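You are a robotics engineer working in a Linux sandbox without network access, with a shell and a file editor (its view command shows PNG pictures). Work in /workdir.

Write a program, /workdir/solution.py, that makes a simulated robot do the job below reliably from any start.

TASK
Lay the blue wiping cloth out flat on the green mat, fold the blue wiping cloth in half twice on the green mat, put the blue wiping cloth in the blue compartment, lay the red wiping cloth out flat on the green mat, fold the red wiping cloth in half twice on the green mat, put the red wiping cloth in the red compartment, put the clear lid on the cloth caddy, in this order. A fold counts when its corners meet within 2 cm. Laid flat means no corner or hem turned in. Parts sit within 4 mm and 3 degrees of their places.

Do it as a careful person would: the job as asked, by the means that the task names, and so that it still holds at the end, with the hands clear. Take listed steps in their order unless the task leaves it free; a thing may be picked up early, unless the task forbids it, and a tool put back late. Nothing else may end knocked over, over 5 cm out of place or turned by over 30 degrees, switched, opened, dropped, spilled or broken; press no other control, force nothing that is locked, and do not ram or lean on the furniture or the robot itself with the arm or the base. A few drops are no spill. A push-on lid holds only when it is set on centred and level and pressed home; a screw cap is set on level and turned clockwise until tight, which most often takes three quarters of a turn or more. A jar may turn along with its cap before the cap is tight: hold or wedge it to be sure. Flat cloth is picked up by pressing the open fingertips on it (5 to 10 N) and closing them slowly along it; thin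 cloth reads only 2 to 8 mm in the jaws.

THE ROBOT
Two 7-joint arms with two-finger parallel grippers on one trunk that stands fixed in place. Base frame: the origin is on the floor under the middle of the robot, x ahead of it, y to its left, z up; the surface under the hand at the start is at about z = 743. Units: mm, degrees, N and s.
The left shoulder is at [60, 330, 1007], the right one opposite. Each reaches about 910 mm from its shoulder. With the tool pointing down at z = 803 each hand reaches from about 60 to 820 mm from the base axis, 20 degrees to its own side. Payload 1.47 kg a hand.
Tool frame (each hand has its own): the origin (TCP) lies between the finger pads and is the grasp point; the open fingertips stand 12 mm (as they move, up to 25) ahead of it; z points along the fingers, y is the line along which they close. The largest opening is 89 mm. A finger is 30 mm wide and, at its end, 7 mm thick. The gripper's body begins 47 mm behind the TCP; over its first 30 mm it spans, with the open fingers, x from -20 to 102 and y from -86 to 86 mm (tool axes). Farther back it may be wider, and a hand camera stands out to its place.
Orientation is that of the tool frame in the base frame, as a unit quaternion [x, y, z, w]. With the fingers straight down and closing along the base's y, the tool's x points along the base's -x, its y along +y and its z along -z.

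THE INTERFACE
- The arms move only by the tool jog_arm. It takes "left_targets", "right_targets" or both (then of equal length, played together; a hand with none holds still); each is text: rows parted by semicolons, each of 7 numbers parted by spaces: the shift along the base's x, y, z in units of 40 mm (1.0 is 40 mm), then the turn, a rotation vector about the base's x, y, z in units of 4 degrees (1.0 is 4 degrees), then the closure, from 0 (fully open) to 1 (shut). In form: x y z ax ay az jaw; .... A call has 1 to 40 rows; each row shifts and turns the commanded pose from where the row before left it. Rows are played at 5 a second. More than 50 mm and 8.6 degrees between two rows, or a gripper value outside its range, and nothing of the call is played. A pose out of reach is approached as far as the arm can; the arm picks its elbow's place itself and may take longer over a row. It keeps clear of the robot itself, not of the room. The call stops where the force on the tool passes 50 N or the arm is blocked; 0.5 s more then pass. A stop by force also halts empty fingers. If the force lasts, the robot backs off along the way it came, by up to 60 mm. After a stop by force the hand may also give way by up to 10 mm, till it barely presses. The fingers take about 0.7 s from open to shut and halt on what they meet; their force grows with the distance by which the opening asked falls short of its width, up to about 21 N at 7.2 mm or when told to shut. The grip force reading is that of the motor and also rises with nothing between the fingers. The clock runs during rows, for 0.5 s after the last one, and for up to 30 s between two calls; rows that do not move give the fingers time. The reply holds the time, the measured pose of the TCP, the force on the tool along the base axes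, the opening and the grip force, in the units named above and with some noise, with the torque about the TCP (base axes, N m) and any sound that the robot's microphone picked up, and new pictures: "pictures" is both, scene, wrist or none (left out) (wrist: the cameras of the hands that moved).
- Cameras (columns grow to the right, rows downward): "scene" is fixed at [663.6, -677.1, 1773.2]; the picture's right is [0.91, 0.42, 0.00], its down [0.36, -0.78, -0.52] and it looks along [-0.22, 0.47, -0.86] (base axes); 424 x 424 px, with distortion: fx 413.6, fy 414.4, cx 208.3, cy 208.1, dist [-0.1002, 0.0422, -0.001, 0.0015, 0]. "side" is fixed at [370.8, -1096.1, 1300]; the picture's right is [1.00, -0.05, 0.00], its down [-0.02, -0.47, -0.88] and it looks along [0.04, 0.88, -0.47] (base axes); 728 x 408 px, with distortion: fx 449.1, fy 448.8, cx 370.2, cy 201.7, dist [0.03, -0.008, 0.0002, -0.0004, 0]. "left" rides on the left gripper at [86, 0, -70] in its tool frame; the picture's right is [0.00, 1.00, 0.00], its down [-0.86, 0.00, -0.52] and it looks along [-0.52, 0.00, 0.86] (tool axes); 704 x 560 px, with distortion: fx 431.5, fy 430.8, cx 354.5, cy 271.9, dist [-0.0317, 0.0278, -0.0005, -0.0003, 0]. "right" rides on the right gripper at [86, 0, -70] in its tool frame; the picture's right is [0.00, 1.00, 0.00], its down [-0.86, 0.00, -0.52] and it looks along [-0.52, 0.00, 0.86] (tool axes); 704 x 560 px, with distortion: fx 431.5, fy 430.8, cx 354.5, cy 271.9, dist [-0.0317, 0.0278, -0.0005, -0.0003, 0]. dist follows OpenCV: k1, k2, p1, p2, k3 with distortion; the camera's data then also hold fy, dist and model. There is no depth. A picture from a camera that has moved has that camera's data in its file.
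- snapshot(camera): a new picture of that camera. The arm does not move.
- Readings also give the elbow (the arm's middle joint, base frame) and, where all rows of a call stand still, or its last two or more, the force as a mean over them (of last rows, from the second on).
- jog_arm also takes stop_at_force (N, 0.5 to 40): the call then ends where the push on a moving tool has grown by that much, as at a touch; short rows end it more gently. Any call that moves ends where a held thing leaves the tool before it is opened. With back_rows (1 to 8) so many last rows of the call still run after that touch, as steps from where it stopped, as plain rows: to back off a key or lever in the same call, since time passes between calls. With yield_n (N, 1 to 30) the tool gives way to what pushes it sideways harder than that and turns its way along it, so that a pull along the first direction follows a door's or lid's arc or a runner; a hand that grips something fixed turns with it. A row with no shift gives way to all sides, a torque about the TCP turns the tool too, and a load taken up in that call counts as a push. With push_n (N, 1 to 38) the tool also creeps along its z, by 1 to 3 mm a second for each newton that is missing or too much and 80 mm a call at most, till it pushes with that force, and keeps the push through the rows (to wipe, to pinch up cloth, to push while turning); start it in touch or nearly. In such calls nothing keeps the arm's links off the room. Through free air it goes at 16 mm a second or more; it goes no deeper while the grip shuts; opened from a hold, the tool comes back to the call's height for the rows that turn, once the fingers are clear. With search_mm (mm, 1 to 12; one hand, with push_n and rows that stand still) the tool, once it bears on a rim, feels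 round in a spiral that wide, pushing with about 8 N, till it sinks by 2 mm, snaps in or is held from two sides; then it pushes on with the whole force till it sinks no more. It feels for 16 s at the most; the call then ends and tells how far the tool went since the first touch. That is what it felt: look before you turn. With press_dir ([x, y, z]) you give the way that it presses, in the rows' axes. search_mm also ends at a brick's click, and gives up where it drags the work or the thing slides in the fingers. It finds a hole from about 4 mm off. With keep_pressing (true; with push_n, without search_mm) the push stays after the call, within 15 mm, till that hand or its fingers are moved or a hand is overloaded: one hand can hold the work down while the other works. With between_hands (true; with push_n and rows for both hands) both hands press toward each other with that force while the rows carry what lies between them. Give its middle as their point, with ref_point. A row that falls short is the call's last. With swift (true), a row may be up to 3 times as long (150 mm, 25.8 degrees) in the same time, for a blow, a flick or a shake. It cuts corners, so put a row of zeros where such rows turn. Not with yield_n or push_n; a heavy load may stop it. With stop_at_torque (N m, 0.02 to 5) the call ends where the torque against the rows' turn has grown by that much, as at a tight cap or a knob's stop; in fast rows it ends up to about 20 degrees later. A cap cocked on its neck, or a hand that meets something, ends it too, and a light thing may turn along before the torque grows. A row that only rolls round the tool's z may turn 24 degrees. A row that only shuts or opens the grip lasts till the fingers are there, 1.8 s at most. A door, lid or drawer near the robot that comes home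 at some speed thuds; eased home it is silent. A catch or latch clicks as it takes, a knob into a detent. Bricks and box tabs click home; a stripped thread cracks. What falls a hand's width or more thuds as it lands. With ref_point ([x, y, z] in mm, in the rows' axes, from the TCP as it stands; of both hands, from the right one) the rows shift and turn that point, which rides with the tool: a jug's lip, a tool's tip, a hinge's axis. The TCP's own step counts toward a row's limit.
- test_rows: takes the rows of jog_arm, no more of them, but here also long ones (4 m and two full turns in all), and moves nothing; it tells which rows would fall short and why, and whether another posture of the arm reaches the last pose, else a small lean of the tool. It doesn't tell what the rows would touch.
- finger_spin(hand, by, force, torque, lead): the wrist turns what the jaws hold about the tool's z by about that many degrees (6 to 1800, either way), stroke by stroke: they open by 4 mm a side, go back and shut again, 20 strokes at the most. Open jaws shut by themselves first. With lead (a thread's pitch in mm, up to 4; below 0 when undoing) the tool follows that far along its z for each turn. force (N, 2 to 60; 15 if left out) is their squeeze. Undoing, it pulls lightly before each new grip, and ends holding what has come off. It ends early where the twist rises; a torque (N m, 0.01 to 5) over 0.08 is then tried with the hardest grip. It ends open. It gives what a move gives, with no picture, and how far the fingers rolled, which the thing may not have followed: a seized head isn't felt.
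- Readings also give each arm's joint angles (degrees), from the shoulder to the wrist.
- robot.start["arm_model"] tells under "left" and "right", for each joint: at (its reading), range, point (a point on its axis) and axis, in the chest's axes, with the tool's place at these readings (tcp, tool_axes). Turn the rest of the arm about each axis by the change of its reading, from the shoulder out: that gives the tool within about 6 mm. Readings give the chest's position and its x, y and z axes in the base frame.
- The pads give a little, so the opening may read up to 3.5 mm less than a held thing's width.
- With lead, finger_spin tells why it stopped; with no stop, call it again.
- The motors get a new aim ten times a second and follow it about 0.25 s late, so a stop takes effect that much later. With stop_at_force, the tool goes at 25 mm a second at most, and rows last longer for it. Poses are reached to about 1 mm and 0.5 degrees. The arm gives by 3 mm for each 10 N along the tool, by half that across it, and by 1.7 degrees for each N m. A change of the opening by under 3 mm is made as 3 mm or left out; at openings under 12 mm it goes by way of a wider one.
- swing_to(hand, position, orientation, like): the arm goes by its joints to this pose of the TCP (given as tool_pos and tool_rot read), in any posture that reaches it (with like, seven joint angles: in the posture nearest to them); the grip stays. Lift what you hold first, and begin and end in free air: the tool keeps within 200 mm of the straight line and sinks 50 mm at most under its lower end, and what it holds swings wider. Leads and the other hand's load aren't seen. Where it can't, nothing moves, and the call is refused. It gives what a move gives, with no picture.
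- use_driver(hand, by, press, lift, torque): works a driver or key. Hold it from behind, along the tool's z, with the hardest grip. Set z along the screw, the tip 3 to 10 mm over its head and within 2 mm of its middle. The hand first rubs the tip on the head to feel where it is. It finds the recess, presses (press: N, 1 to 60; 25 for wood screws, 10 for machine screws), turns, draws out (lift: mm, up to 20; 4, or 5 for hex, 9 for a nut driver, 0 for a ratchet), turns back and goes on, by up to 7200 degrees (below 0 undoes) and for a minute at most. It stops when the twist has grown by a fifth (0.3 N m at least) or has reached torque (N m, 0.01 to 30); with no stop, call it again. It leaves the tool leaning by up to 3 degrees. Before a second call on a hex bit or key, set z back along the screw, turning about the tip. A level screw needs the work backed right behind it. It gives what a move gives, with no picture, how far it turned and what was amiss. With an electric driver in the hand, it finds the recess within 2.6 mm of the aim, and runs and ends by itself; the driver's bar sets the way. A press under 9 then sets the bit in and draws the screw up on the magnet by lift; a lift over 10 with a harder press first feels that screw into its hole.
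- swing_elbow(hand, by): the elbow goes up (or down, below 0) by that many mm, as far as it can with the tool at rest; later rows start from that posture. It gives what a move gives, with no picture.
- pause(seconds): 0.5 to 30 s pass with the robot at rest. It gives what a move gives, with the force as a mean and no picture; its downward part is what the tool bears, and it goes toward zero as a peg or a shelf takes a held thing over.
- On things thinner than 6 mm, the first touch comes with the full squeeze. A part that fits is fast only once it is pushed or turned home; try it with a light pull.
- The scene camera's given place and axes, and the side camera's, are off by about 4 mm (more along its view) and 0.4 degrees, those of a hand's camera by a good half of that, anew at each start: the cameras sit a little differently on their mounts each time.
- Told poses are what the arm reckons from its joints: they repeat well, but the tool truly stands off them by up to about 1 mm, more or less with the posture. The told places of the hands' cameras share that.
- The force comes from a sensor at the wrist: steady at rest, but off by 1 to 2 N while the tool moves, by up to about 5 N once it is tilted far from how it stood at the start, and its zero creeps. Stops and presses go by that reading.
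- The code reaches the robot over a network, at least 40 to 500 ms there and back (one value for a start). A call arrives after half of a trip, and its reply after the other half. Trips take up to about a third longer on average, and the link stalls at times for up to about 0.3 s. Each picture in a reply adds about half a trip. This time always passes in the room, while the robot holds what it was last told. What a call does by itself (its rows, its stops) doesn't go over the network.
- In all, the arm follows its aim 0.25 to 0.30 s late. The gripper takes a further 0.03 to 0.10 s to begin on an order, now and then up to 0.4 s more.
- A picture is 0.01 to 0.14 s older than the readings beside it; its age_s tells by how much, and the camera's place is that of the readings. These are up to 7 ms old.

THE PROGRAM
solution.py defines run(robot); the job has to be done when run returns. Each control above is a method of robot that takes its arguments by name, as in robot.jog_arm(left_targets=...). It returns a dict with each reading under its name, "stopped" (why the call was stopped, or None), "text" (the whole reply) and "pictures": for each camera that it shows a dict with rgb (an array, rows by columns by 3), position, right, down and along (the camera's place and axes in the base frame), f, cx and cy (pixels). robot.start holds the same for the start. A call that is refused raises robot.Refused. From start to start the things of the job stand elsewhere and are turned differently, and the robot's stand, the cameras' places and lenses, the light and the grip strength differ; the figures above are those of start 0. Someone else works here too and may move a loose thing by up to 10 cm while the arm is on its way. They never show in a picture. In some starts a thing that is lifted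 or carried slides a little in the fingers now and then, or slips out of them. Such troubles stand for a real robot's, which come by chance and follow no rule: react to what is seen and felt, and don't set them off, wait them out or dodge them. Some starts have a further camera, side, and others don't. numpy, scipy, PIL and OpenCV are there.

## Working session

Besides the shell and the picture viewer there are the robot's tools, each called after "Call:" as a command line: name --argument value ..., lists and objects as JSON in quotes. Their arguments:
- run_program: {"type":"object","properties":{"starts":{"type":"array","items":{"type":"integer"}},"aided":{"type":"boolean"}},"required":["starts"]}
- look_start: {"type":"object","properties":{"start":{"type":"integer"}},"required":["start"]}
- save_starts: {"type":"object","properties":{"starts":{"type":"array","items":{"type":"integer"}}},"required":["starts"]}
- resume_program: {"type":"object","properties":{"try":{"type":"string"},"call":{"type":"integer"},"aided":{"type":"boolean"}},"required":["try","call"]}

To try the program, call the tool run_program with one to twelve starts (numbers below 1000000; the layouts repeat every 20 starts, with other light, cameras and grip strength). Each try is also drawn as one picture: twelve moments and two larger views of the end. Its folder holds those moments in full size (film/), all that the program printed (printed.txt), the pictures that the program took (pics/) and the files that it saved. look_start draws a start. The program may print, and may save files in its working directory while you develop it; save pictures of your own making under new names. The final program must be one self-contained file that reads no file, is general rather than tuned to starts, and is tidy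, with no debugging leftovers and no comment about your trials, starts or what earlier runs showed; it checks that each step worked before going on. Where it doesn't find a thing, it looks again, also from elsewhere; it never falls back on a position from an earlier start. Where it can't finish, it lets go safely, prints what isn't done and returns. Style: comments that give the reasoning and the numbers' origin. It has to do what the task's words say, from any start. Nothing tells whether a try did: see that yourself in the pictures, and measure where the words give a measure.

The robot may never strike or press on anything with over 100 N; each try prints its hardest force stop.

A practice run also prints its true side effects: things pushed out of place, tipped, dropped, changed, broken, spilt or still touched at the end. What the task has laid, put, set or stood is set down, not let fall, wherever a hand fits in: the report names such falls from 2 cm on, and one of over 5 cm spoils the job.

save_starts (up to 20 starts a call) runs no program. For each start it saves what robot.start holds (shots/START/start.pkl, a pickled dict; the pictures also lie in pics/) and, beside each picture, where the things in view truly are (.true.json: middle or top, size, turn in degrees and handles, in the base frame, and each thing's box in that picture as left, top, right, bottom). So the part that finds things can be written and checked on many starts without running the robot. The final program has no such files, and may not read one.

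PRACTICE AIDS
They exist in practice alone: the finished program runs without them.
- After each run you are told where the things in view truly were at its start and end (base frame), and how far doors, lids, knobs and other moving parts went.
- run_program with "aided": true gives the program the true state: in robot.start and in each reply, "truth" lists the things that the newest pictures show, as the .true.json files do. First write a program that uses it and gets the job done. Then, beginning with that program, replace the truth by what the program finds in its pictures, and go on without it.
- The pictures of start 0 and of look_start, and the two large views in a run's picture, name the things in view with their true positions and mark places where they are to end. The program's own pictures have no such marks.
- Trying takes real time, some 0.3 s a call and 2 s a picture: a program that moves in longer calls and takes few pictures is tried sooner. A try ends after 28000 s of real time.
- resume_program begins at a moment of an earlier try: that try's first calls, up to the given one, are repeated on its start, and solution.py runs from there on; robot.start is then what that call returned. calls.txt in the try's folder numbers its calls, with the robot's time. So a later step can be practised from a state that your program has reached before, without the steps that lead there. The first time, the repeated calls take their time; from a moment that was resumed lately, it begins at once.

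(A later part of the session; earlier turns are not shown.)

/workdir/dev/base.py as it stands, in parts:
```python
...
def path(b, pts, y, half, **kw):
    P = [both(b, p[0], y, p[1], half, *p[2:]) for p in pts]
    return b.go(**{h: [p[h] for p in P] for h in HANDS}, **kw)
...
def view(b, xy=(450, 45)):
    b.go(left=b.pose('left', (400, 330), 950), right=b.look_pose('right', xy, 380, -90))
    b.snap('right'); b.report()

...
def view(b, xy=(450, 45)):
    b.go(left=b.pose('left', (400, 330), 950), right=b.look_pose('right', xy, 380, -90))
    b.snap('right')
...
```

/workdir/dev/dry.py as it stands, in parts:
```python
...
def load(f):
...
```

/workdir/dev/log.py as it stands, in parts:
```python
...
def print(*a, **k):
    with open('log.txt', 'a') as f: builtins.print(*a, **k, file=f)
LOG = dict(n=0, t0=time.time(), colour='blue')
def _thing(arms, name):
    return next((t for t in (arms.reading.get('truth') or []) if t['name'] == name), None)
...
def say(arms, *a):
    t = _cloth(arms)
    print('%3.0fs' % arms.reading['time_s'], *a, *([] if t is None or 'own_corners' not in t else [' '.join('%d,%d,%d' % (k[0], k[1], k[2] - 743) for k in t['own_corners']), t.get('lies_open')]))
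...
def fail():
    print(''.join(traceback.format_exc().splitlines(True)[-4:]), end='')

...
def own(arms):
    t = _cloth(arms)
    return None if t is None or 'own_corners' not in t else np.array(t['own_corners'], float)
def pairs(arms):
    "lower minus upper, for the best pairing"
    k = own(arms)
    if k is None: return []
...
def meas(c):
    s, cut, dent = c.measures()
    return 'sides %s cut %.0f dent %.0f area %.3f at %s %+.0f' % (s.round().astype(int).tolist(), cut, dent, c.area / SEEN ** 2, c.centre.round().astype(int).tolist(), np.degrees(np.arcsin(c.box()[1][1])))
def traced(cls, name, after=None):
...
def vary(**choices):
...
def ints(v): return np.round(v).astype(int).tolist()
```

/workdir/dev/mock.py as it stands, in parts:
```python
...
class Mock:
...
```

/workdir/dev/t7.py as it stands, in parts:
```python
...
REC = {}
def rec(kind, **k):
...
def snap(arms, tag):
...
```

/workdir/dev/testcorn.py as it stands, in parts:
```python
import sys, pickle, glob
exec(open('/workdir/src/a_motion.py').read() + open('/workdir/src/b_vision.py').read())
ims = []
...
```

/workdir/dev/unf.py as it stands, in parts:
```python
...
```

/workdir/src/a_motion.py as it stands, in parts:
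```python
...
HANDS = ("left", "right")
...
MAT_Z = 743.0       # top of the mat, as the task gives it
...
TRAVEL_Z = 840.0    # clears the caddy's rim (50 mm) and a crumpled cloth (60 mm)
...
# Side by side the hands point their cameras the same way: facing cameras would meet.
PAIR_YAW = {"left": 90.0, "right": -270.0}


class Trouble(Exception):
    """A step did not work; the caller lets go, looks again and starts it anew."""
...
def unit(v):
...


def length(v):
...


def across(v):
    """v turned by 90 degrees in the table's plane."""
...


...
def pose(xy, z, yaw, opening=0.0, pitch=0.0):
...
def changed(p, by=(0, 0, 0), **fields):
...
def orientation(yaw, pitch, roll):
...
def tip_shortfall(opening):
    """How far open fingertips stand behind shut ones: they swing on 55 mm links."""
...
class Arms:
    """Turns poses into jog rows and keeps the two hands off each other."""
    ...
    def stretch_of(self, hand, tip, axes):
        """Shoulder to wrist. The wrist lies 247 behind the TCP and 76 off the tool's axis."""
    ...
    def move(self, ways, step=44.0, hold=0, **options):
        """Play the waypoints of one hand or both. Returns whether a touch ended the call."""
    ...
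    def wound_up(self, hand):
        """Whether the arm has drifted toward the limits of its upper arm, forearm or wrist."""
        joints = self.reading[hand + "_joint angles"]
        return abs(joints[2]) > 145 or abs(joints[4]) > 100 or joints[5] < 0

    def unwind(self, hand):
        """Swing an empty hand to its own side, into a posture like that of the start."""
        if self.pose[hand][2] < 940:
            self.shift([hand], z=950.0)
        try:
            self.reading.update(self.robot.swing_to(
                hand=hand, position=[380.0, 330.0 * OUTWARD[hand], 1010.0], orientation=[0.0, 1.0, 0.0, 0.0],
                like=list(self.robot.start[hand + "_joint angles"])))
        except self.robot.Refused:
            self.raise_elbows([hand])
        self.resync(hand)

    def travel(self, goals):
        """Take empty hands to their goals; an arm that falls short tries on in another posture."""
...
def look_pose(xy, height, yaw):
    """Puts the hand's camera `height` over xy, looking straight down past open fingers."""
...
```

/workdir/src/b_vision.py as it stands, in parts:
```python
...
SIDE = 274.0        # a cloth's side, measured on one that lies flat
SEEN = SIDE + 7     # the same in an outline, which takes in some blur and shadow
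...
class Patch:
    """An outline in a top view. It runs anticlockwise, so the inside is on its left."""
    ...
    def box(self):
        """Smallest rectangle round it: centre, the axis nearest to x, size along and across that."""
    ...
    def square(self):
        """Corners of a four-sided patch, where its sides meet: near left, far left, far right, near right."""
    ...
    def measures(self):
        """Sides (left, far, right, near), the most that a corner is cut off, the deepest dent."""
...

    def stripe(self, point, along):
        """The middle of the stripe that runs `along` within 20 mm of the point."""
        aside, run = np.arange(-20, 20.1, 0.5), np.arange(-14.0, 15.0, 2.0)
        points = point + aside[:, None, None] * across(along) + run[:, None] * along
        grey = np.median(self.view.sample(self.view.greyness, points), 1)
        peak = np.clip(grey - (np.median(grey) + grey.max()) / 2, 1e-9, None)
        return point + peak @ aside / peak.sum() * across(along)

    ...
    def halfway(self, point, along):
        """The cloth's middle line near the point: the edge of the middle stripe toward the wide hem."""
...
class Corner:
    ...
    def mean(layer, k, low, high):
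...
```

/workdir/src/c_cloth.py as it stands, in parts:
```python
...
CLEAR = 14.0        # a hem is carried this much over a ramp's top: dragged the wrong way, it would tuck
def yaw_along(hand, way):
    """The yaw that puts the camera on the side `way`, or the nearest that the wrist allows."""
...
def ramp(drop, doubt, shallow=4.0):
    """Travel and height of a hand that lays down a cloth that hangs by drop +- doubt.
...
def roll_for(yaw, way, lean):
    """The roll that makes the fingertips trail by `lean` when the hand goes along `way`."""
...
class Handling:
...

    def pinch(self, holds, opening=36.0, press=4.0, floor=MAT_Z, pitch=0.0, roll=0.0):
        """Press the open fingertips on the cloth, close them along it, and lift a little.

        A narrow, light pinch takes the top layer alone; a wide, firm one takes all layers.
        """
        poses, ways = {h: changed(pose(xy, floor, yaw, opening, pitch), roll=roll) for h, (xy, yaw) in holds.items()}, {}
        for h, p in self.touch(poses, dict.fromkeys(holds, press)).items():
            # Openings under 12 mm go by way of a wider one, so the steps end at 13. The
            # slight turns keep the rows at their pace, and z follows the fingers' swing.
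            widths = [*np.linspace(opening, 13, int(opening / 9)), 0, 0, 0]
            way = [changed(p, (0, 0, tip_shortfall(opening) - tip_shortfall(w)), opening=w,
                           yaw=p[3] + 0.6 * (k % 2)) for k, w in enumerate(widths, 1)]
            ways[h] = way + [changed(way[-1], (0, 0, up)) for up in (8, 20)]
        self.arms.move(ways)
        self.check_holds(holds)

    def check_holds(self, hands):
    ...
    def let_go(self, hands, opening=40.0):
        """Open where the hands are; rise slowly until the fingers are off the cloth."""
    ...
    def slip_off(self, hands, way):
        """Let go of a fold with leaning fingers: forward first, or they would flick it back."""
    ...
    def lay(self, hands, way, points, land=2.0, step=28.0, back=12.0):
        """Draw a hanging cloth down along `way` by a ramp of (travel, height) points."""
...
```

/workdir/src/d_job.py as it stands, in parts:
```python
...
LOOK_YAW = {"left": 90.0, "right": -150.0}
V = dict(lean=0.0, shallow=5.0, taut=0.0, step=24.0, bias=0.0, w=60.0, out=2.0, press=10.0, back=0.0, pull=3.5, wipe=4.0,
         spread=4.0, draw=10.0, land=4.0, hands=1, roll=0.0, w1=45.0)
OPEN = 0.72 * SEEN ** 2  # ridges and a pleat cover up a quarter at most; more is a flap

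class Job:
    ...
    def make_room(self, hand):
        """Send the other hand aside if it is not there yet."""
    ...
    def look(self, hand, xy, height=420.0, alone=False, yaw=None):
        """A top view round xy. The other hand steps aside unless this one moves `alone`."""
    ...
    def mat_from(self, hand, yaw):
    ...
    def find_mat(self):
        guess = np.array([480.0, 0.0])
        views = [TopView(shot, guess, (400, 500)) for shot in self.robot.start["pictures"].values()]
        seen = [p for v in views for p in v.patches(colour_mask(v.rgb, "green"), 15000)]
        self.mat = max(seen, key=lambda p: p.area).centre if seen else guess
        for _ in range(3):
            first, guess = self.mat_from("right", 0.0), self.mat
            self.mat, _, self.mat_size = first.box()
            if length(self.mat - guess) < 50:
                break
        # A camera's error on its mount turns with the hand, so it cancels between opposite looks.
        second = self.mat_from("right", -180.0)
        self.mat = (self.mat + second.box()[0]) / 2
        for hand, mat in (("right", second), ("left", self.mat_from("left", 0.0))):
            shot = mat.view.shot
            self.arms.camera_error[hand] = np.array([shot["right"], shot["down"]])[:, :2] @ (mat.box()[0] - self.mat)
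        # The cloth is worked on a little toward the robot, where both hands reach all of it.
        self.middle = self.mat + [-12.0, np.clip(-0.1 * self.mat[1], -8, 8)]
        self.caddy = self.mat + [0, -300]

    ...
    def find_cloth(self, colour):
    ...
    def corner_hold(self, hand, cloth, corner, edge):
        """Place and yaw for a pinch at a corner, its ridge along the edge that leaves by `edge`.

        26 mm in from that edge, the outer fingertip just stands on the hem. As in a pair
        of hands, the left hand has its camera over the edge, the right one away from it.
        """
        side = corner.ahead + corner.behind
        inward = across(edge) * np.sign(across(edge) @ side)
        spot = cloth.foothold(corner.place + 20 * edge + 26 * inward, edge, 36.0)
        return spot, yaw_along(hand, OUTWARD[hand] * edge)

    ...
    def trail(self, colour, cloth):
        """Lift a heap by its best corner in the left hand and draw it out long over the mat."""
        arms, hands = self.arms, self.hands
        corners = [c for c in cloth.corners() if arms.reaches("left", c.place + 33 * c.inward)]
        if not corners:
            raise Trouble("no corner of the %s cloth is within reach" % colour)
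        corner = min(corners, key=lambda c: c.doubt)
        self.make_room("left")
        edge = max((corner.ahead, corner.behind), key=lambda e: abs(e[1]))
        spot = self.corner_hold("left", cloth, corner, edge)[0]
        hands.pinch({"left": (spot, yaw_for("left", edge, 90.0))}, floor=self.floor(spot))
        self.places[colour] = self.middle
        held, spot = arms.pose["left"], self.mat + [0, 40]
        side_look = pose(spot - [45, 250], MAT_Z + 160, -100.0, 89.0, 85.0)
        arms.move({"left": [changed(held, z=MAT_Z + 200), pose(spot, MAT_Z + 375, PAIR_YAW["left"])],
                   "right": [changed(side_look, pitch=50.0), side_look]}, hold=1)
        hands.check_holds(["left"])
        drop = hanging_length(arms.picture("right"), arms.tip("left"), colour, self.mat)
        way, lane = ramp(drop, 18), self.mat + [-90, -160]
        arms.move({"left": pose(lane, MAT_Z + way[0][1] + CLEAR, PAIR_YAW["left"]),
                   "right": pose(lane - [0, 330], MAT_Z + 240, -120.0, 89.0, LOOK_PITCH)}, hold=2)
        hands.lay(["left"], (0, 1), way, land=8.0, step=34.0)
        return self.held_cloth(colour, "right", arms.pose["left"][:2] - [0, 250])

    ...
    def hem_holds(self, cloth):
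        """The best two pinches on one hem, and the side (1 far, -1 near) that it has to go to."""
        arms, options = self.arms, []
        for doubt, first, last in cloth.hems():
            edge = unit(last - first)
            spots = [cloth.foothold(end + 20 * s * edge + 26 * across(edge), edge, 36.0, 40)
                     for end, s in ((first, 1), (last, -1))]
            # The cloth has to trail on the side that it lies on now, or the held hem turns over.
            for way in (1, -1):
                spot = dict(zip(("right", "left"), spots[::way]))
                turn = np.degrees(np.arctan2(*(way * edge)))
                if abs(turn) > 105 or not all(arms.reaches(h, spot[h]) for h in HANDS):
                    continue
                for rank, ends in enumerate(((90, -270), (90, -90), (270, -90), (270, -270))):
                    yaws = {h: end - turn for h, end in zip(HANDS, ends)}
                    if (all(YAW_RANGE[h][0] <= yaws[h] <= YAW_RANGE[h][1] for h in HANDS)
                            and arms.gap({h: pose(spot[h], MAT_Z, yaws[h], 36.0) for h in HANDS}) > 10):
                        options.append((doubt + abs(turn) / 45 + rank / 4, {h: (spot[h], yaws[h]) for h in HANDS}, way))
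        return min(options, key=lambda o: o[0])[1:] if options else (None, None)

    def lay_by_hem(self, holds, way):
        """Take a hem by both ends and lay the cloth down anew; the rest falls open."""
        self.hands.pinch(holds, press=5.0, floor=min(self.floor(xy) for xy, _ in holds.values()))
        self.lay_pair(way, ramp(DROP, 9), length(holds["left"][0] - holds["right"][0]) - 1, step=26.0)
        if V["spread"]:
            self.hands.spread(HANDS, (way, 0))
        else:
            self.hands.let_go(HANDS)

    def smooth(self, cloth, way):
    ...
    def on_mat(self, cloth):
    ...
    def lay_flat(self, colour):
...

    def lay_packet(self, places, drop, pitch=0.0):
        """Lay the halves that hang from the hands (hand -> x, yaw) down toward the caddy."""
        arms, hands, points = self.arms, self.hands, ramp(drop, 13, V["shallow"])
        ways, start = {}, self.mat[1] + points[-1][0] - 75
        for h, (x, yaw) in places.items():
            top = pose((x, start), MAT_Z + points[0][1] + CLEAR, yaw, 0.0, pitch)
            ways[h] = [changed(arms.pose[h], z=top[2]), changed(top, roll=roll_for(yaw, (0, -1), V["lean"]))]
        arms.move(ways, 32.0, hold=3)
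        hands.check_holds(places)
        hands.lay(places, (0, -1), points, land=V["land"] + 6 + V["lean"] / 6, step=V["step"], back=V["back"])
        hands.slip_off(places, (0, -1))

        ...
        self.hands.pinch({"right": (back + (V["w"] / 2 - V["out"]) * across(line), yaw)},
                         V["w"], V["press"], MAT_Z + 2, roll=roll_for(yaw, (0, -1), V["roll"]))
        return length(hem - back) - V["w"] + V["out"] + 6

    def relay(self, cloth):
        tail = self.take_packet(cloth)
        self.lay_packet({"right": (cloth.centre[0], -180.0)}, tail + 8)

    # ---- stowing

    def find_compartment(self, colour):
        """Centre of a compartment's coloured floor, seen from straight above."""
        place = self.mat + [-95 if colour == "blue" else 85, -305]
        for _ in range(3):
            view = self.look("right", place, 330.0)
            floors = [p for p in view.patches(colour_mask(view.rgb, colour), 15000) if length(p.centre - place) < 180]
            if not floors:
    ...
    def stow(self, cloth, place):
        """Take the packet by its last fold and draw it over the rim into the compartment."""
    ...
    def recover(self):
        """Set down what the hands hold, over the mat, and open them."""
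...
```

View /workdir/t.png

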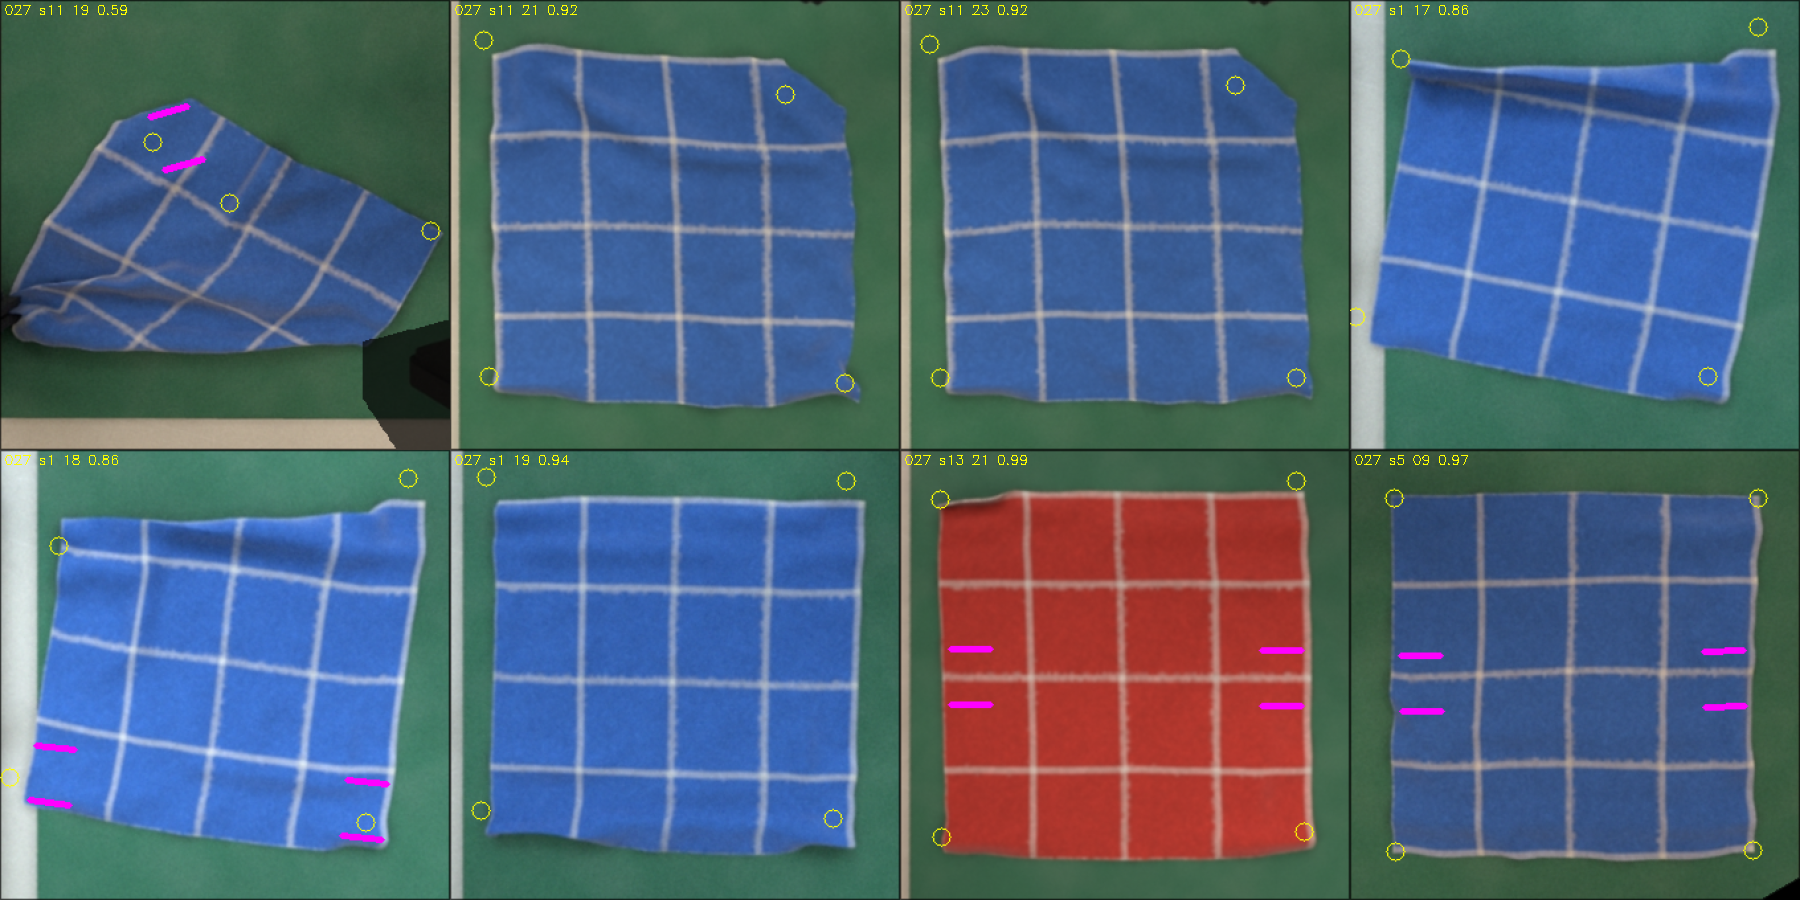

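```bash
cd /workdir && python3 -c "
import pickle
s=pickle.load(open('shots/0/start.pkl','rb'))
print([j['range'] for j in s['arm_model']['right']['joints']] if 'joints' in s['arm_model']['right'] else s['arm_model']['right'])
for i in range(20):
    s=pickle.load(open('shots/%d/start.pkl'%i,'rb')); print(i,s['right_joint angles'],s['left_joint angles'], s['chest position'])
"; grep -B6 "hands would touch" runs/027_start{0,12}/log.txt | cut -c1-170 | head -60; python3 dev/unf.py 027
```

```text
{'at': [40.61, -12.8, -2.17, 111.27, -0.49, 81.54, -141.46], 'range': [[-175.0, 175.0], [-116.0, 118.0], [-175.0, 175.0], [-3.0, 181.0], [-175.0, 175.0], [-95.0, 178.0], [-175.0, 175.0]], 'point': [[60.0, -330.0, 0.0], [60.0, -330.0, 0.0], [10.7, -372.3, 285.7], [50.9, -340.5, 297.3], [325.1, -122.7, 323.5], [325.1, -122.7, 323.5], [384.5, -75.3, 226.5]], 'axis': [[0.0, 0.0, 1.0], [-0.6509, 0.7591, 0.0], [-0.1682, -0.1442, 0.9752], [-0.6224, 0.7826, 0.0084], [0.7734, 0.6166, -0.1474], [-0.6234, 0.7819, 0.0], [-0.0002, -0.0002, -1.0]], 'slides': [False, False, False, False, False, False, False], 'tcp': [384.4, -75.3, 76.7], 'tool_axes': [[-1.0, -0.0005, 0.0002], [-0.0005, 1.0, -0.0002], [-0.0002, -0.0002, -1.0]]}
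0 [40.6, -12.8, -2.2, 111.3, -0.5, 81.5, -141.5] [81.9, -40.6, -48.3, 126.5, -29.3, 84.0, -135.2] [-0.2, -0.1, 1007.0]
1 [32.8, -6.1, -3.4, 115.5, -0.4, 70.6, -150.4] [37.1, -21.8, -14.9, 117.7, -5.5, 83.4, -156.3] [-0.2, 0.0, 1007.1]
2 [83.3, -16.9, -50.8, 118.9, -13.7, 72.5, -142.0] [35.6, -28.0, -17.0, 129.5, -8.0, 77.5, -157.8] [0.1, -0.1, 1007.0]
3 [81.0, -29.1, -48.7, 123.1, -22.0, 78.0, -139.0] [41.6, -11.9, -14.2, 112.8, -2.9, 78.8, -151.7] [-0.0, -0.0, 1006.9]
4 [36.3, -9.0, 3.8, 107.2, 0.6, 81.7, -139.9] [65.3, -30.1, -52.1, 117.3, -23.5, 83.0, -159.6] [0.1, 0.0, 1006.9]
5 [-57.0, 39.2, 83.8, 93.0, -39.2, 83.7, -149.9] [55.6, -10.7, -25.9, 112.7, -4.8, 77.0, -148.8] [-0.0, 0.1, 1006.9]
6 [60.6, -23.4, -22.0, 119.0, -8.6, 83.2, -138.3] [71.9, -21.4, -47.6, 118.6, -16.1, 76.7, -149.9] [-0.0, -0.1, 1007.2]
7 [27.2, -0.7, 5.5, 112.4, 0.1, 68.3, -147.3] [83.6, -34.5, -51.0, 126.1, -26.5, 78.5, -136.1] [0.1, 0.0, 1006.9]
8 [29.3, 1.9, 5.3, 109.8, -0.1, 68.3, -145.2] [59.8, -34.1, -32.8, 121.4, -17.9, 88.6, -147.7] [0.0, 0.2, 1006.9]
9 [79.4, -33.1, -45.9, 120.6, -23.2, 84.3, -138.8] [73.3, -29.0, -52.0, 122.3, -23.0, 77.6, -149.7] [0.1, 0.2, 1007.0]
10 [37.1, -6.7, -7.6, 114.5, -0.9, 72.1, -150.1] [76.6, -31.9, -56.6, 126.1, -27.4, 74.7, -147.8] [0.1, -0.1, 1007.0]
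11 [0.5, 11.9, 29.7, 100.8, -6.2, 69.0, -148.1] [59.9, -33.0, -32.9, 120.8, -17.4, 87.9, -147.9] [-0.2, -0.0, 1007.0]
12 [24.3, 7.6, 15.5, 98.2, -2.3, 74.5, -139.6] [-87.0, -22.2, 58.1, 115.4, 19.2, 77.5, 144.8] [-0.0, 0.0, 1007.1]
13 [28.1, -2.1, 4.1, 109.4, 0.1, 72.7, -147.9] [64.5, -40.4, -37.2, 127.6, -23.1, 86.7, -144.2] [0.1, 0.0, 1006.9]
14 [48.2, -18.6, -11.2, 115.9, -3.5, 82.3, -141.8] [61.5, -27.0, -23.4, 120.9, -10.5, 84.4, -138.5] [0.0, -0.1, 1007.0]
15 [36.0, -9.6, 3.9, 113.3, 0.7, 76.4, -140.3] [-59.1, -21.8, 47.0, 120.5, 16.4, 75.3, 161.5] [-0.1, 0.0, 1006.9]
16 [45.3, -15.3, -7.3, 116.6, -2.0, 78.6, -141.4] [79.7, -50.1, -44.0, 126.8, -32.3, 93.3, -134.2] [0.1, -0.2, 1006.9]
17 [37.1, -12.2, 1.5, 114.0, 0.2, 78.1, -141.5] [-81.4, -25.7, 60.9, 119.5, 23.2, 75.0, 150.6] [-0.1, 0.1, 1006.9]
18 [82.7, -27.5, -47.8, 115.6, -20.2, 84.1, -139.4] [38.0, -21.2, -16.3, 127.5, -6.1, 73.2, -155.4] [-0.1, -0.1, 1006.8]
19 [48.5, -17.9, -11.2, 118.6, -3.4, 79.0, -141.5] [38.9, -13.8, -14.1, 126.3, -3.6, 67.2, -153.4] [0.0, 0.1, 1007.0]
runs/027_start0/log.txt-     hem way None
runs/027_start0/log.txt-217s >> unfurl 334,157,1 367,-105,1 342,-92,10 353,167,2 0.46
runs/027_start0/log.txt-UNWIND right [-90, 30, 146, 135, -41, 48, 48] [40, -38, -32, 138, -19, 76, -161] 5.1 s [380, -330, 985, 0, 0, 0, 89] None
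runs/027_start0/log.txt-     pinch l [452, -74] y87 w2.3 F [(6.7, 1.7)]
runs/027_start0/log.txt-                ~~~~~^^^^^^^^^^^^^^^^^^^^^
runs/027_start0/log.txt-  File "solution.py", line 211, in move
runs/027_start0/log.txt:    raise Trouble("the hands would touch each other")
runs/027_start0/log.txt:<run_path>.Trouble: the hands would touch each other
--
runs/027_start12/log.txt-     seen sides [153, 282, 150, 279] cut 7 dent 5 area 0.542 at [458, 141] +1
runs/027_start12/log.txt-     hem way None
runs/027_start12/log.txt-214s >> unfurl 372,263,7 374,-9,7 406,-10,3 402,261,1 0.53
runs/027_start12/log.txt-     pinch l [411, 23] y93 w5.3 F [(6.4, 1.6)]
runs/027_start12/log.txt-                ~~~~~^^^^^^^^^^^^^^^^^^^^^
runs/027_start12/log.txt-  File "solution.py", line 211, in move
runs/027_start12/log.txt:    raise Trouble("the hands would touch each other")
runs/027_start12/log.txt:<run_path>.Trouble: the hands would touch each other
--
runs/027_start12/log.txt-     seen sides [165, 275, 197, 286] cut 16 dent 13 area 0.642 at [519, 146] -13
runs/027_start12/log.txt-     hem way None
runs/027_start12/log.txt-433s >> unfurl 503,252,8 507,-12,12 386,26,3 452,285,7 0.64
runs/027_start12/log.txt-     pinch l [429, 51] y74 w1.9 F [(4.0, 1.7)]
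runs/027_start12/log.txt-                ~~~~~^^^^^^^^^^^^^^^^^^^^^
runs/027_start12/log.txt-  File "solution.py", line 211, in move
runs/027_start12/log.txt:    raise Trouble("the hands would touch each other")
runs/027_start12/log.txt:<run_path>.Trouble: the hands would touch each other
start0 15s k4 0.29 | k4 l w2.8 F6.2 z381 | k6 r w3.2 F5.3 span 315 | k7 l w2.1 F3.1 span 179 => 0.885
start0 217s k14 0.46 | k14 l w2.3 F6.7 TROUBLE  the hands would touch each ot
start0 241s k15 0.46 | k15 l w2.3 F9.1 z228 => 0.248
start0 274s k19 0.26 | k19 l w3.2 F8.5 z257 | k21 r w3.2 F5.9 span 270 | k22 l w2.8 F3.8 span 243 => 0.492
start0 404s k25 0.58 | k25 l w4.8 F3.8 z246 => 0.336
start0 440s k29 0.36 | k29 l w2.3 F2.1 z359 | k31 r w2.3 F4.2 TROUBLE  the left hand holds no cloth
start0 484s k33 0.41 | k33 l w2.8 F4.8 z311 | k35 r w2.8 F5.1 span 268 | k36 l w2.8 F5.3 span 234 => 0.781
start1 18s k4 0.27 | k4 l w3.2 F4.3 z279 | k6 r w2.8 F3.4 span 260 | k7 l w2.8 F4.4 span 151 => 0.550
start1 91s k8 0.55 | k8 l w0.0 F3.7 TROUBLE  the left hand holds no cloth
start1 110s k9 0.59 | k9 l w0.0 F2.8 TROUBLE  the left hand holds no cloth
start1 129s k10 0.6 | k10 l w2.8 F2.6 z373 | k12 r w2.8 F4.5 span 358 | k13 l w7.2 F2.7 span 208 => 0.932
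start10 16s k4 0.3 | k4 l w2.8 F4.6 z365 | k6 r w2.4 F4.5 span 309 | k7 l w2.4 F3.2 span 245 => 0.781
start10 511s k25 0.46 | k25 l w5.2 F5.1 z307 | k27 r w2.8 F2.6 span 241 => 0.392
start10 564s k28 0.39 | k28 l w2.4 F2.5 z256 => 0.262
start10 605s k32 0.28 | k32 l w3.8 F7.7 z263 => 0.229
start10 638s k36 0.25 | k36 l w0.0 F8.5 TROUBLE  the left hand holds no cloth
start11 19s k4 0.3 | k4 l w4.0 F4.7 z231 => 0.274
start11 51s k8 0.3 | k8 l w2.4 F4.8 z250 => 0.273
start11 84s k12 0.29 | k12 l w4.8 F5.0 z231 => 0.222
start11 116s k16 0.25 | k16 l w3.6 F6.1 z303 | k18 r w2.8 F6.2 span 329 | k19 l w2.0 F4.3 span 207 => 0.821
start12 25s k5 0.3 | k5 l w2.9 F4.9 z347 | k7 r w2.4 F2.3 span 318 | k8 l w1.9 F2.4 span 245 => 0.927
start12 214s k14 0.53 | k14 l w5.3 F6.4 TROUBLE  the hands would touch each ot
start12 232s k15 0.54 | k15 l w5.3 F8.0 z228 => 0.276
start12 266s k19 0.29 | k19 l w4.1 F6.8 z235 => 0.254
start12 296s k23 0.26 | k23 l w2.9 F8.0 z336 | k25 r w2.4 F3.3 span 298 | k26 l w2.4 F5.2 span 234 => 0.686
start12 372s k27 0.69 | k27 l w1.9 F3.6 z310 | k29 r w2.4 F4.2 span 248 => 0.642
start12 433s k30 0.64 | k30 l w1.9 F4.0 TROUBLE  the hands would touch each ot
start12 455s k32 0.58 | k32 l w1.9 F7.4 z231 | k34 r w3.6 F2.2 span 204 => 0.500
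start12 514s k35 0.48 | k35 l w2.4 F4.5 z341 | k37 r w2.9 F3.4 span 298 | k38 l w2.4 F5.0 span 223 => 0.776
start13 17s k4 0.27 | k4 l w3.1 F7.6 z311 | k6 r w2.4 F3.5 span 298 | k7 l w2.4 F4.1 span 239 => 0.939
start13 235s k16 0.29 | k16 l w2.4 F2.1 z307 | k18 r w2.4 F3.1 span 323 | k19 l w2.4 F4.2 span 214 => 0.952
start14 16s k4 0.27 | k4 l w2.3 F7.2 z351 | k6 r w2.9 F3.5 span 319 | k7 l w4.1 F3.8 span 220 => 0.464
start14 280s k19 0.26 | k19 l w2.3 F2.4 z352 | k21 r w2.9 F2.4 span 314 | k22 l w2.9 F2.8 span 201 => 0.819
start16 18s k4 0.29 | k4 l w2.9 F5.5 z309 | k6 r w0.0 F4.7 | k7 r w2.3 F5.6 span 275 | k8 l w2.3 F2.6 span 225 => 0.774
start3 21s k5 0.3 | k5 l w2.7 F4.3 z318 | k7 r w2.7 F5.1 span 290 | k8 l w2.4 F4.5 span 187 => 0.647
start3 99s k9 0.64 | k9 l w2.7 F2.4 z334 | k11 r w2.4 F4.6 span 316 | k12 l w0.0 F3.7 | k13 l w2.0 F5.4 span 185 => 0.332
start3 207s k14 0.33 | k14 l w3.6 F6.4 z230 => 0.261
start3 239s k17 0.27 | k17 l w2.7 F4.1 z327 | k19 r w2.4 F6.1 span 297 => 0.400
start3 305s k21 0.4 | k21 l w7.1 F3.3 z362 | k23 r w4.1 F5.7 span 304 | k24 l w2.7 F5.0 span 183 => 0.754
start3 551s k32 0.47 | k32 l w5.3 F7.3 z305 | k34 r w3.2 F5.9 span 252 => 0.329
start5 26s k4 0.27 | k4 l w2.9 F2.3 z285 | k6 r w2.5 F3.1 span 277 | k7 l w2.9 F2.0 span 201 => 0.653
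start5 226s k14 0.28 | k14 l w2.9 F4.5 z336 | k16 r w2.5 F3.6 span 315 | k17 l w2.9 F2.7 span 229 => 0.674
start5 525s k28 0.32 | k28 l w3.2 F5.1 z232 => 0.240
start5 572s k32 0.24 | k32 l w4.4 F9.1 z233 => 0.193
start5 617s k36 0.2 | k36 l w5.5 F8.5 z267 => 0.284
start5 662s k40 0.3 | k40 l w0.0 F6.1 TROUBLE  the left hand holds no cloth
start5 679s k41 0.31 | k41 l w0.0 F5.2 TROUBLE  the left hand holds no cloth
start7 18s k4 0.29 | k4 l w2.6 F3.7 z342 | k6 r w2.6 F4.3 span 294 | k7 l w2.6 F3.5 span 248 => 0.849
start7 184s k12 0.29 | k12 l w4.0 F7.6 z286 | k14 r w2.3 F3.9 span 243 => 0.316
start7 235s k15 0.32 | k15 l w2.6 F2.4 z331 | k17 r w2.3 F2.5 span 297 | k18 l w2.3 F5.2 span 206 => 0.469
start7 348s k20 0.5 | k20 l w3.6 F4.4 z261 => 0.295
start7 381s k24 0.31 | k24 l w8.2 F4.2 z409 | k26 r w2.6 F3.9 span 345 | k27 l w2.6 F1.9 span 216 => 0.731
```

```bash
cd /workdir
python3 - <<'EOF'
import re
p='src/a_motion.py'; s=open(p).read()
s=s.replace('''PAIR_YAW = {"left": 90.0, "right": -270.0}
''','''PAIR_YAW = {"left": 90.0, "right": -270.0}
# Joint angles of either arm with its elbow up, well inside all limits (the arms are mirror images).
EASY_POSTURE = [45.0, -40.0, -35.0, 138.0, -22.0, 78.0, -158.0]
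''')
s=s.replace("abs(joints[2]) > 145","abs(joints[2]) > 163")
s=s.replace('like=list(self.robot.start[hand + "_joint angles"])','like=EASY_POSTURE').replace("into a posture like that of the start","into an easy posture")
open(p,'w').write(s)
p='src/c_cloth.py'; s=open(p).read()
s=s.replace("floor=MAT_Z, pitch=0.0, roll=0.0):","floor=MAT_Z, pitch=None, roll=0.0, slide=(0, 0), pace=9.0):")
s=s.replace("pose(xy, floor, yaw, opening, pitch), roll=roll)","pose(xy, floor, yaw, opening, pitch[h] if pitch else 0.0), roll=roll)")
s=s.replace("int(opening / 9)","int(opening / pace)")
s=s.replace("changed(p, (0, 0, tip_shortfall(opening) - tip_shortfall(w)), opening=w,","changed(p, (*np.multiply(slide, (opening - w) / 2), tip_shortfall(opening) - tip_shortfall(w)), opening=w,")
open(p,'w').write(s)
p='src/d_job.py'; s=open(p).read()
a=s.index("        for _ in range(3):\n            first, guess"); b=s.index("        # The cloth is worked on")
s=s[:a]+'''        for _ in range(3):
            first, guess = self.mat_from("right", -85.0), self.mat
            self.mat, _, self.mat_size = first.box()
            if length(self.mat - guess) < 40:
                break
        # A camera's error on its mount turns with the hand: looks from two sides tell it from the mat's place.
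        mats = first, self.mat_from("right", -205.0), self.mat_from("left", 100.0)
        axes = [np.array([m.view.shot["right"], m.view.shot["down"]])[:, :2].T for m in mats]
        error = np.linalg.solve(axes[0] - axes[1], mats[0].box()[0] - mats[1].box()[0])
        self.mat = self.mat - axes[0] @ error
        self.arms.camera_error = {"right": error, "left": np.linalg.solve(axes[2], mats[2].box()[0] - self.mat)}
        print("mats", [(m.box()[0].round(1), m.box()[2].round(1)) for m in mats])
'''+s[b:]
s=s.replace("corner.place + 20 * edge + 26 * inward","corner.place + 20 * edge + 28 * inward")
s=s.replace("end + 20 * s * edge + 26 * across(edge)","end + 22 * s * edge + 30 * across(edge)")
s=s.replace('''        arms.move({"left": [changed(held, z=MAT_Z + 200), pose(spot, MAT_Z + 375, PAIR_YAW["left"])],
                   "right": [changed(side_look, pitch=50.0), side_look]}, hold=1)
''','''        arms.move({"left": [changed(held, z=MAT_Z + 200), pose(spot, MAT_Z + 375, PAIR_YAW["left"])]})
        arms.move({"right": [changed(side_look, pitch=50.0), side_look]})
''')
s=s.replace('''        if V["spread"]:
            self.hands.spread(HANDS, (way, 0))
        else:
            self.hands.let_go(HANDS)
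''','''        self.hands.spread(HANDS, (way, 0))
''')
a=s.index("    def lay_packet"); b=s.index("    # ---- stowing")
s=s[:a]+'''    def lay_packet(self, places, drop):
        """Lay the halves that hang from the hands (hand -> x, yaw, pitch) down toward the caddy."""
        arms, hands, points = self.arms, self.hands, ramp(drop, 13, V["shallow"])
        ways, start = {}, self.mat[1] + points[-1][0] - 60
        for h, (x, yaw, pitch) in places.items():
            top = pose((x, start), MAT_Z + points[0][1] + CLEAR, yaw, 0.0, pitch)
            ways[h] = [changed(arms.pose[h], z=top[2]), changed(top, roll=roll_for(yaw, (0, -1), V["lean"]))]
        arms.move(ways, 32.0, hold=3)
        hands.check_holds(places)
        low = max(abs(p[2]) for p in places.values()) / 4 + V["lean"] / 6
        hands.lay(places, (0, -1), points, land=V["land"] + low, step=V["step"], back=V["back"])

    def fold_second(self, cloth):
        """The same across the strip. The hands lean apart to find room so close together."""
        arms, hands = self.arms, self.hands
        ends = cloth.square()
        far, near = (ends[1] + ends[2]) / 2, (ends[0] + ends[3]) / 2
        line = unit(far - near)
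        far, near = (cloth.halfway(p, line) + V["bias"] * across(line) for p in (far - 29 * line, near + 27 * line))
        line, middle, half = unit(far - near), (far + near) / 2, length(far - near) / 2
        # The far end goes to the hand whose shoulder is nearer.
        side = dict(zip(HANDS, (1, -1) if self.mat[1] > 20 else (-1, 1)))
        pitch = {h: -20.0 - s * V["tilt"] for h, s in side.items()}
        holds = {h: (middle + s * half * line, yaw_along(h, s * line)) for h, s in side.items()}
        arms.travel({h: pose(xy + 70 * side[h] * line, TRAVEL_Z, yaw, V["w"], pitch[h]) for h, (xy, yaw) in holds.items()})
        hands.pinch(holds, V["w"], V["press"], MAT_Z + 1, pitch, slide=V["slide"] * across(line), pace=V["pace"])
        self.lay_packet({h: (middle[0] + s * (half + V["taut"] / 2), yaw_along(h, (s, 0)), -23.0) for h, s in side.items()},
                        SIDE / 2 - V["w"] / 2 + 12)
        hands.slip_off(HANDS, (0, -1))
        arms.move({h: changed(arms.pose[h], (60 * s, 0, 30)) for h, s in side.items()})

    def take_packet(self, cloth):
        """Pinch all layers at the last fold; returns how far the packet will hang."""
        ends = cloth.square()
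        back, hem = (ends[2] + ends[3]) / 2, (ends[0] + ends[1]) / 2
        line = unit(ends[2] - ends[3])
        self.make_room("right")
        yaw, opening = yaw_along("right", line), V["deep"] + V["out"]
        self.hands.pinch({"right": (back + (opening / 2 - V["out"]) * across(line), yaw)},
                         opening, V["press"], MAT_Z + 2, slide=V["anchor"] * across(line), pace=6.0)
        return length(hem - back) - V["deep"]

    def relay(self, cloth):
        tail = self.take_packet(cloth)
        self.lay_packet({"right": (cloth.centre[0], -180.0, 0.0)}, tail + 8)
        self.hands.slip_off(["right"], (0, -1))

'''+s[b:]
a=s.index("V = dict("); b=s.index("OPEN =")
s=s[:a]+'''V = dict(lean=0.0, shallow=5.0, taut=0.0, step=24.0, bias=0.0, w=60.0, out=2.0, press=10.0, back=0.0, pull=3.5, wipe=4.0,
         spread=5.0, draw=10.0, land=4.0, w1=36.0, tilt=0.0, slide=0.0, pace=9.0, deep=35.0, anchor=1.0)
'''+s[b:]
open(p,'w').write(s)
p='src/b_vision.py'; s=open(p).read()
s=s.replace('''    def stripe(self, point, along):''','''    def skew(self):
        """How far it is sheared from one side to the other; its diagonals differ by 1.41 times that."""
        ends = self.square()
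        return (length(ends[0] - ends[2]) - length(ends[1] - ends[3])) / np.sqrt(2)

    def stripe(self, point, along):''')
open(p,'w').write(s)
EOF
cat > dev/t8.py <<'EOF'
_corners = Patch.corners
def corners(self):
    found = _corners(self); k = own(LOG['arms'])
    if k is not None and self.area < OPEN:
        for c in found: c.doubt += 7 * (np.linalg.norm(k[:, :2] - c.place, axis=1).min() > 14)
    return found
Patch.corners = corners
def is_flat(self, cloth):
    sides, cut, dent = cloth.measures()
    return cloth.whole and self.on_mat(cloth) and sides.min() > SEEN - 26 and cut < 12 and dent < 14 and abs(cloth.skew()) < 15 and abs(cloth.box()[1][1]) < 0.25 and LOG.get('hemmed')
Job.is_flat = is_flat
_lbh = Job.lay_by_hem
def lay_by_hem(self, holds, way):
    v = vary(spread=[3, 6, 9], draw=[5, 10, 20]); REC.clear(); snap(self.arms, 'before')
    _lbh(self, holds, way); snap(self.arms, 'after'); LOG['hemmed'] = True
    rec('hem', V=V, way=way, pic=LOG['n'] + 1, **REC); print('H', v, REC['after']['open'])
Job.lay_by_hem = lay_by_hem
_unwind = Arms.unwind
def unwind(self, hand):
    q, t = ints(self.reading[hand + '_joint angles']), self.reading['time_s']; _unwind(self, hand)
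    print('UNWIND', hand, q, ints(self.reading[hand + '_joint angles']), '%.1f s' % (self.reading['time_s'] - t), ints(self.pose[hand]), self.reading['stopped'])
Arms.unwind = unwind
def trial(job, kind, f, cloth, c):
    REC.clear(); snap(job.arms, 'before'); n = LOG['n']; LOG['kind'] = kind
    try: f(cloth)
    finally: LOG['kind'] = None
    snap(job.arms, 'after'); job.places[c] = job.mat; cloth = job.find_cloth(c)
    rec(kind, V=V, pic0=n, pic=LOG['n'], q={h: job.arms.reading[h + '_joint angles'] for h in HANDS}, **REC)
    return cloth
_lp = Job.lay_packet
def lay_packet(self, places, drop):
    _lp(self, places, drop)
    if LOG['kind'] == 'f2':
        for _ in range(2):
            rec('f2lay', V=V, pic0=LOG['n'], pic=LOG['n'], **REC)
            vary(lean=[0, 25, 42], shallow=[2.5, 5], land=[2, 8, 14], step=[14, 24, 40])
            _lp(self, places, drop)
Job.lay_packet = lay_packet
def grip():
    return vary(deep=[24, 32, 40, 50], out=[3, 8], anchor=[1, 1, 0.5, 0], press=[8, 14])
def run(robot):
    job = Job(robot); arms = LOG['arms'] = job.arms; random.seed(os.urandom(8)); print(os.getcwd())
    LOG['cap'] = 2800
    job.find_mat(); print('mat', job.mat.round(1), _thing(arms, 'green mat')['top'], arms.camera_error)
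    try:
      for c in ('blue', 'red'):
        LOG['colour'] = c
        while True:
            try:
                LOG['hemmed'] = False
                cloth = job.lay_flat(c); say(arms, 'FLAT', (cloth.square().mean(0) - own(arms)[:, :2].mean(0)).round(1), 'skew %.0f' % cloth.skew())
                v = vary(lean=[20, 35], shallow=[3], taut=[0, 3], step=[24], bias=[0], land=[4, 10])
                cloth = trial(job, 'f1', job.fold_first, cloth, c)
                p = pairs(arms); print('R1', v, [ints(q) for q in p], meas(cloth))
                if max(map(length, p)) > 36: continue
                v = vary(lean=[0, 25, 42], shallow=[2.5, 5], w=[54, 60, 70, 80], press=[8, 13, 20], taut=[0, 3], bias=[0, 2], land=[2, 8], tilt=[0, 0, 20], pace=[9, 4])
                cloth = trial(job, 'f2', job.fold_second, cloth, c)
                print('R2', v, '%.0f' % spread(arms), ints(own(arms) - own(arms).mean(0)), meas(cloth))
                for _ in range(2):
                    if spread(arms) > 55: break
                    v = grip() + ' ' + vary(lean=[0, 0, 20], shallow=[3], land=[6], step=[24])
                    cloth = trial(job, 'relay', job.relay, cloth, c)
                    print('RR', v, '%.0f' % spread(arms), ints(own(arms) - own(arms).mean(0)), meas(cloth))
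                if spread(arms) > 45 or c == 'red' and time.time() - LOG['t0'] < 2000: continue
                v = grip(); REC.clear(); snap(arms, 'before'); n = LOG['n']
                place = job.find_compartment(c)
                job.stow(cloth, place); job.look('right', place, 330.0); snap(arms, 'after')
                rec('stow', V=V, pic0=n, pic=LOG['n'], place=place, **REC)
                print('R3', v, '%.0f' % spread(arms), ints(own(arms) - own(arms).mean(0)), ints(place))
                break
            except Trouble:
                fail()
                try: job.recover()
                except Exception: fail(); raise Late
            except Exception:
                fail(); raise Late
    except Late: print('LATE')
    print('real %.0f' % (time.time() - LOG['t0']))
EOF
sed -i "s/'sides %s cut %.0f dent %.0f area %.3f at %s %+.0f' % (s.round().astype(int).tolist(), cut, dent,/'sides %s cut %.0f dent %.0f skew %.0f area %.3f at %s %+.0f' % (s.round().astype(int).tolist(), cut, dent, c.skew(),/" dev/log.py
export DEV="dev/log.py dev/t8.py"
python3 dev/dry.py "
for tilt in (0,20):
  for lean in (0,42):
    for w in (54,80):
      V.update(tilt=tilt,lean=lean,w=w); LOG['kind']='f2'; job.look('right',job.mat); job.fold_second(cloth)" runs/026_start0/k_20.pkl runs/026_start12/k_08.pkl runs/026_start16/k_26.pkl runs/026_start3/k_16.pkl
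python3 dev/dry.py "LOG['kind']=0; job.relay(cloth); job.stow(cloth, job.mat+[-95,-305])" runs/026_start0/k_22.pkl runs/026_start12/k_10.pkl
python3 dev/dry.py "job.fold_first(cloth); job.lay_by_hem(*job.hem_holds(cloth)); job.find_mat()" runs/026_start0/k_19.pkl runs/026_start3/k_13.pkl
```

```text
runs/026_start0/k_20.pkl   File "<string>", line 77, in g
  File "<string>", line 1143, in fold_second
  File "<string>", line 136, in lay_packet
NameError: name 'rec' is not defined

uns/026_start12/k_08.pkl   File "<string>", line 77, in g
  File "<string>", line 1143, in fold_second
  File "<string>", line 136, in lay_packet
NameError: name 'rec' is not defined

uns/026_start16/k_26.pkl   File "<string>", line 77, in g
  File "<string>", line 1143, in fold_second
  File "<string>", line 136, in lay_packet
NameError: name 'rec' is not defined

runs/026_start3/k_16.pkl   File "<string>", line 77, in g
  File "<string>", line 1143, in fold_second
  File "<string>", line 136, in lay_packet
NameError: name 'rec' is not defined

runs/026_start0/k_22.pkl ok 33s
uns/026_start12/k_10.pkl ok 34s
runs/026_start0/k_19.pkl     ~~~~^^^^^^^^^^^^^
  File "<string>", line 1, in <module>
  File "<string>", line 115, in lay_by_hem
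NameError: name 'REC' is not defined

runs/026_start3/k_13.pkl     ~~~~^^^^^^^^^^^^^
  File "<string>", line 1, in <module>
  File "<string>", line 115, in lay_by_hem
NameError: name 'REC' is not defined
```

```bash
cd /workdir && sed -n '1,/^Handling.lay = lay/p' dev/t7.py >> dev/log.py
export DEV="dev/log.py dev/t8.py"
python3 dev/dry.py "
for tilt in (0,20):
  for lean in (0,42):
    for w in (54,80):
      V.update(tilt=tilt,lean=lean,w=w); LOG['kind']='f2'; job.look('right',job.mat); job.fold_second(cloth)" runs/026_start0/k_20.pkl runs/026_start12/k_08.pkl runs/026_start16/k_26.pkl runs/026_start3/k_16.pkl
python3 dev/dry.py "LOG['kind']=0; job.relay(cloth); job.stow(cloth, job.mat+[-95,-305])" runs/026_start0/k_22.pkl runs/026_start12/k_10.pkl
python3 dev/dry.py "job.fold_first(cloth); job.lay_by_hem(*job.hem_holds(cloth))" runs/026_start0/k_19.pkl runs/026_start3/k_13.pkl
python3 - <<'EOF'
import glob,sys,os
sys.path.insert(0,'dev'); from mock import Mock
exec(''.join(open(f).read() for f in sorted(glob.glob('/workdir/src/*.py'))))
a=Arms(Mock())
for mx in (439,539):
  for my in (-55,145):
    for h,y in (('right',-85),('right',-205),('left',100),('right',-150)):
        p=look_pose((mx,my),420,y); print(mx,my,h,y,'%.0f'%a.stretch_of(h,p[:3],orientation(*p[3:6])),end=' | ')
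    print()
EOF
```

```text
runs/026_start0/k_20.pkl   File "<string>", line 113, in <lambda>
  File "<string>", line 94, in move
  File "<string>", line 213, in move
Trouble: the hands would touch each other

uns/026_start12/k_08.pkl ok 344s
uns/026_start16/k_26.pkl   File "<string>", line 113, in <lambda>
  File "<string>", line 94, in move
  File "<string>", line 213, in move
Trouble: the hands would touch each other

runs/026_start3/k_16.pkl ok 306s
runs/026_start0/k_22.pkl ok 33s
uns/026_start12/k_10.pkl ok 34s
runs/026_start0/k_19.pkl ok 35s
runs/026_start3/k_13.pkl ok 36s
439 -55 right -85 414 | 439 -55 right -205 420 | 439 -55 left 100 397 | 439 -55 right -150 301 | 
439 145 right -85 474 | 439 145 right -205 580 | 439 145 left 100 367 | 439 145 right -150 424 | 
539 -55 right -85 497 | 539 -55 right -205 463 | 539 -55 left 100 473 | 539 -55 right -150 362 | 
539 145 right -85 550 | 539 145 right -205 614 | 539 145 left 100 446 | 539 145 right -150 472 | 
```

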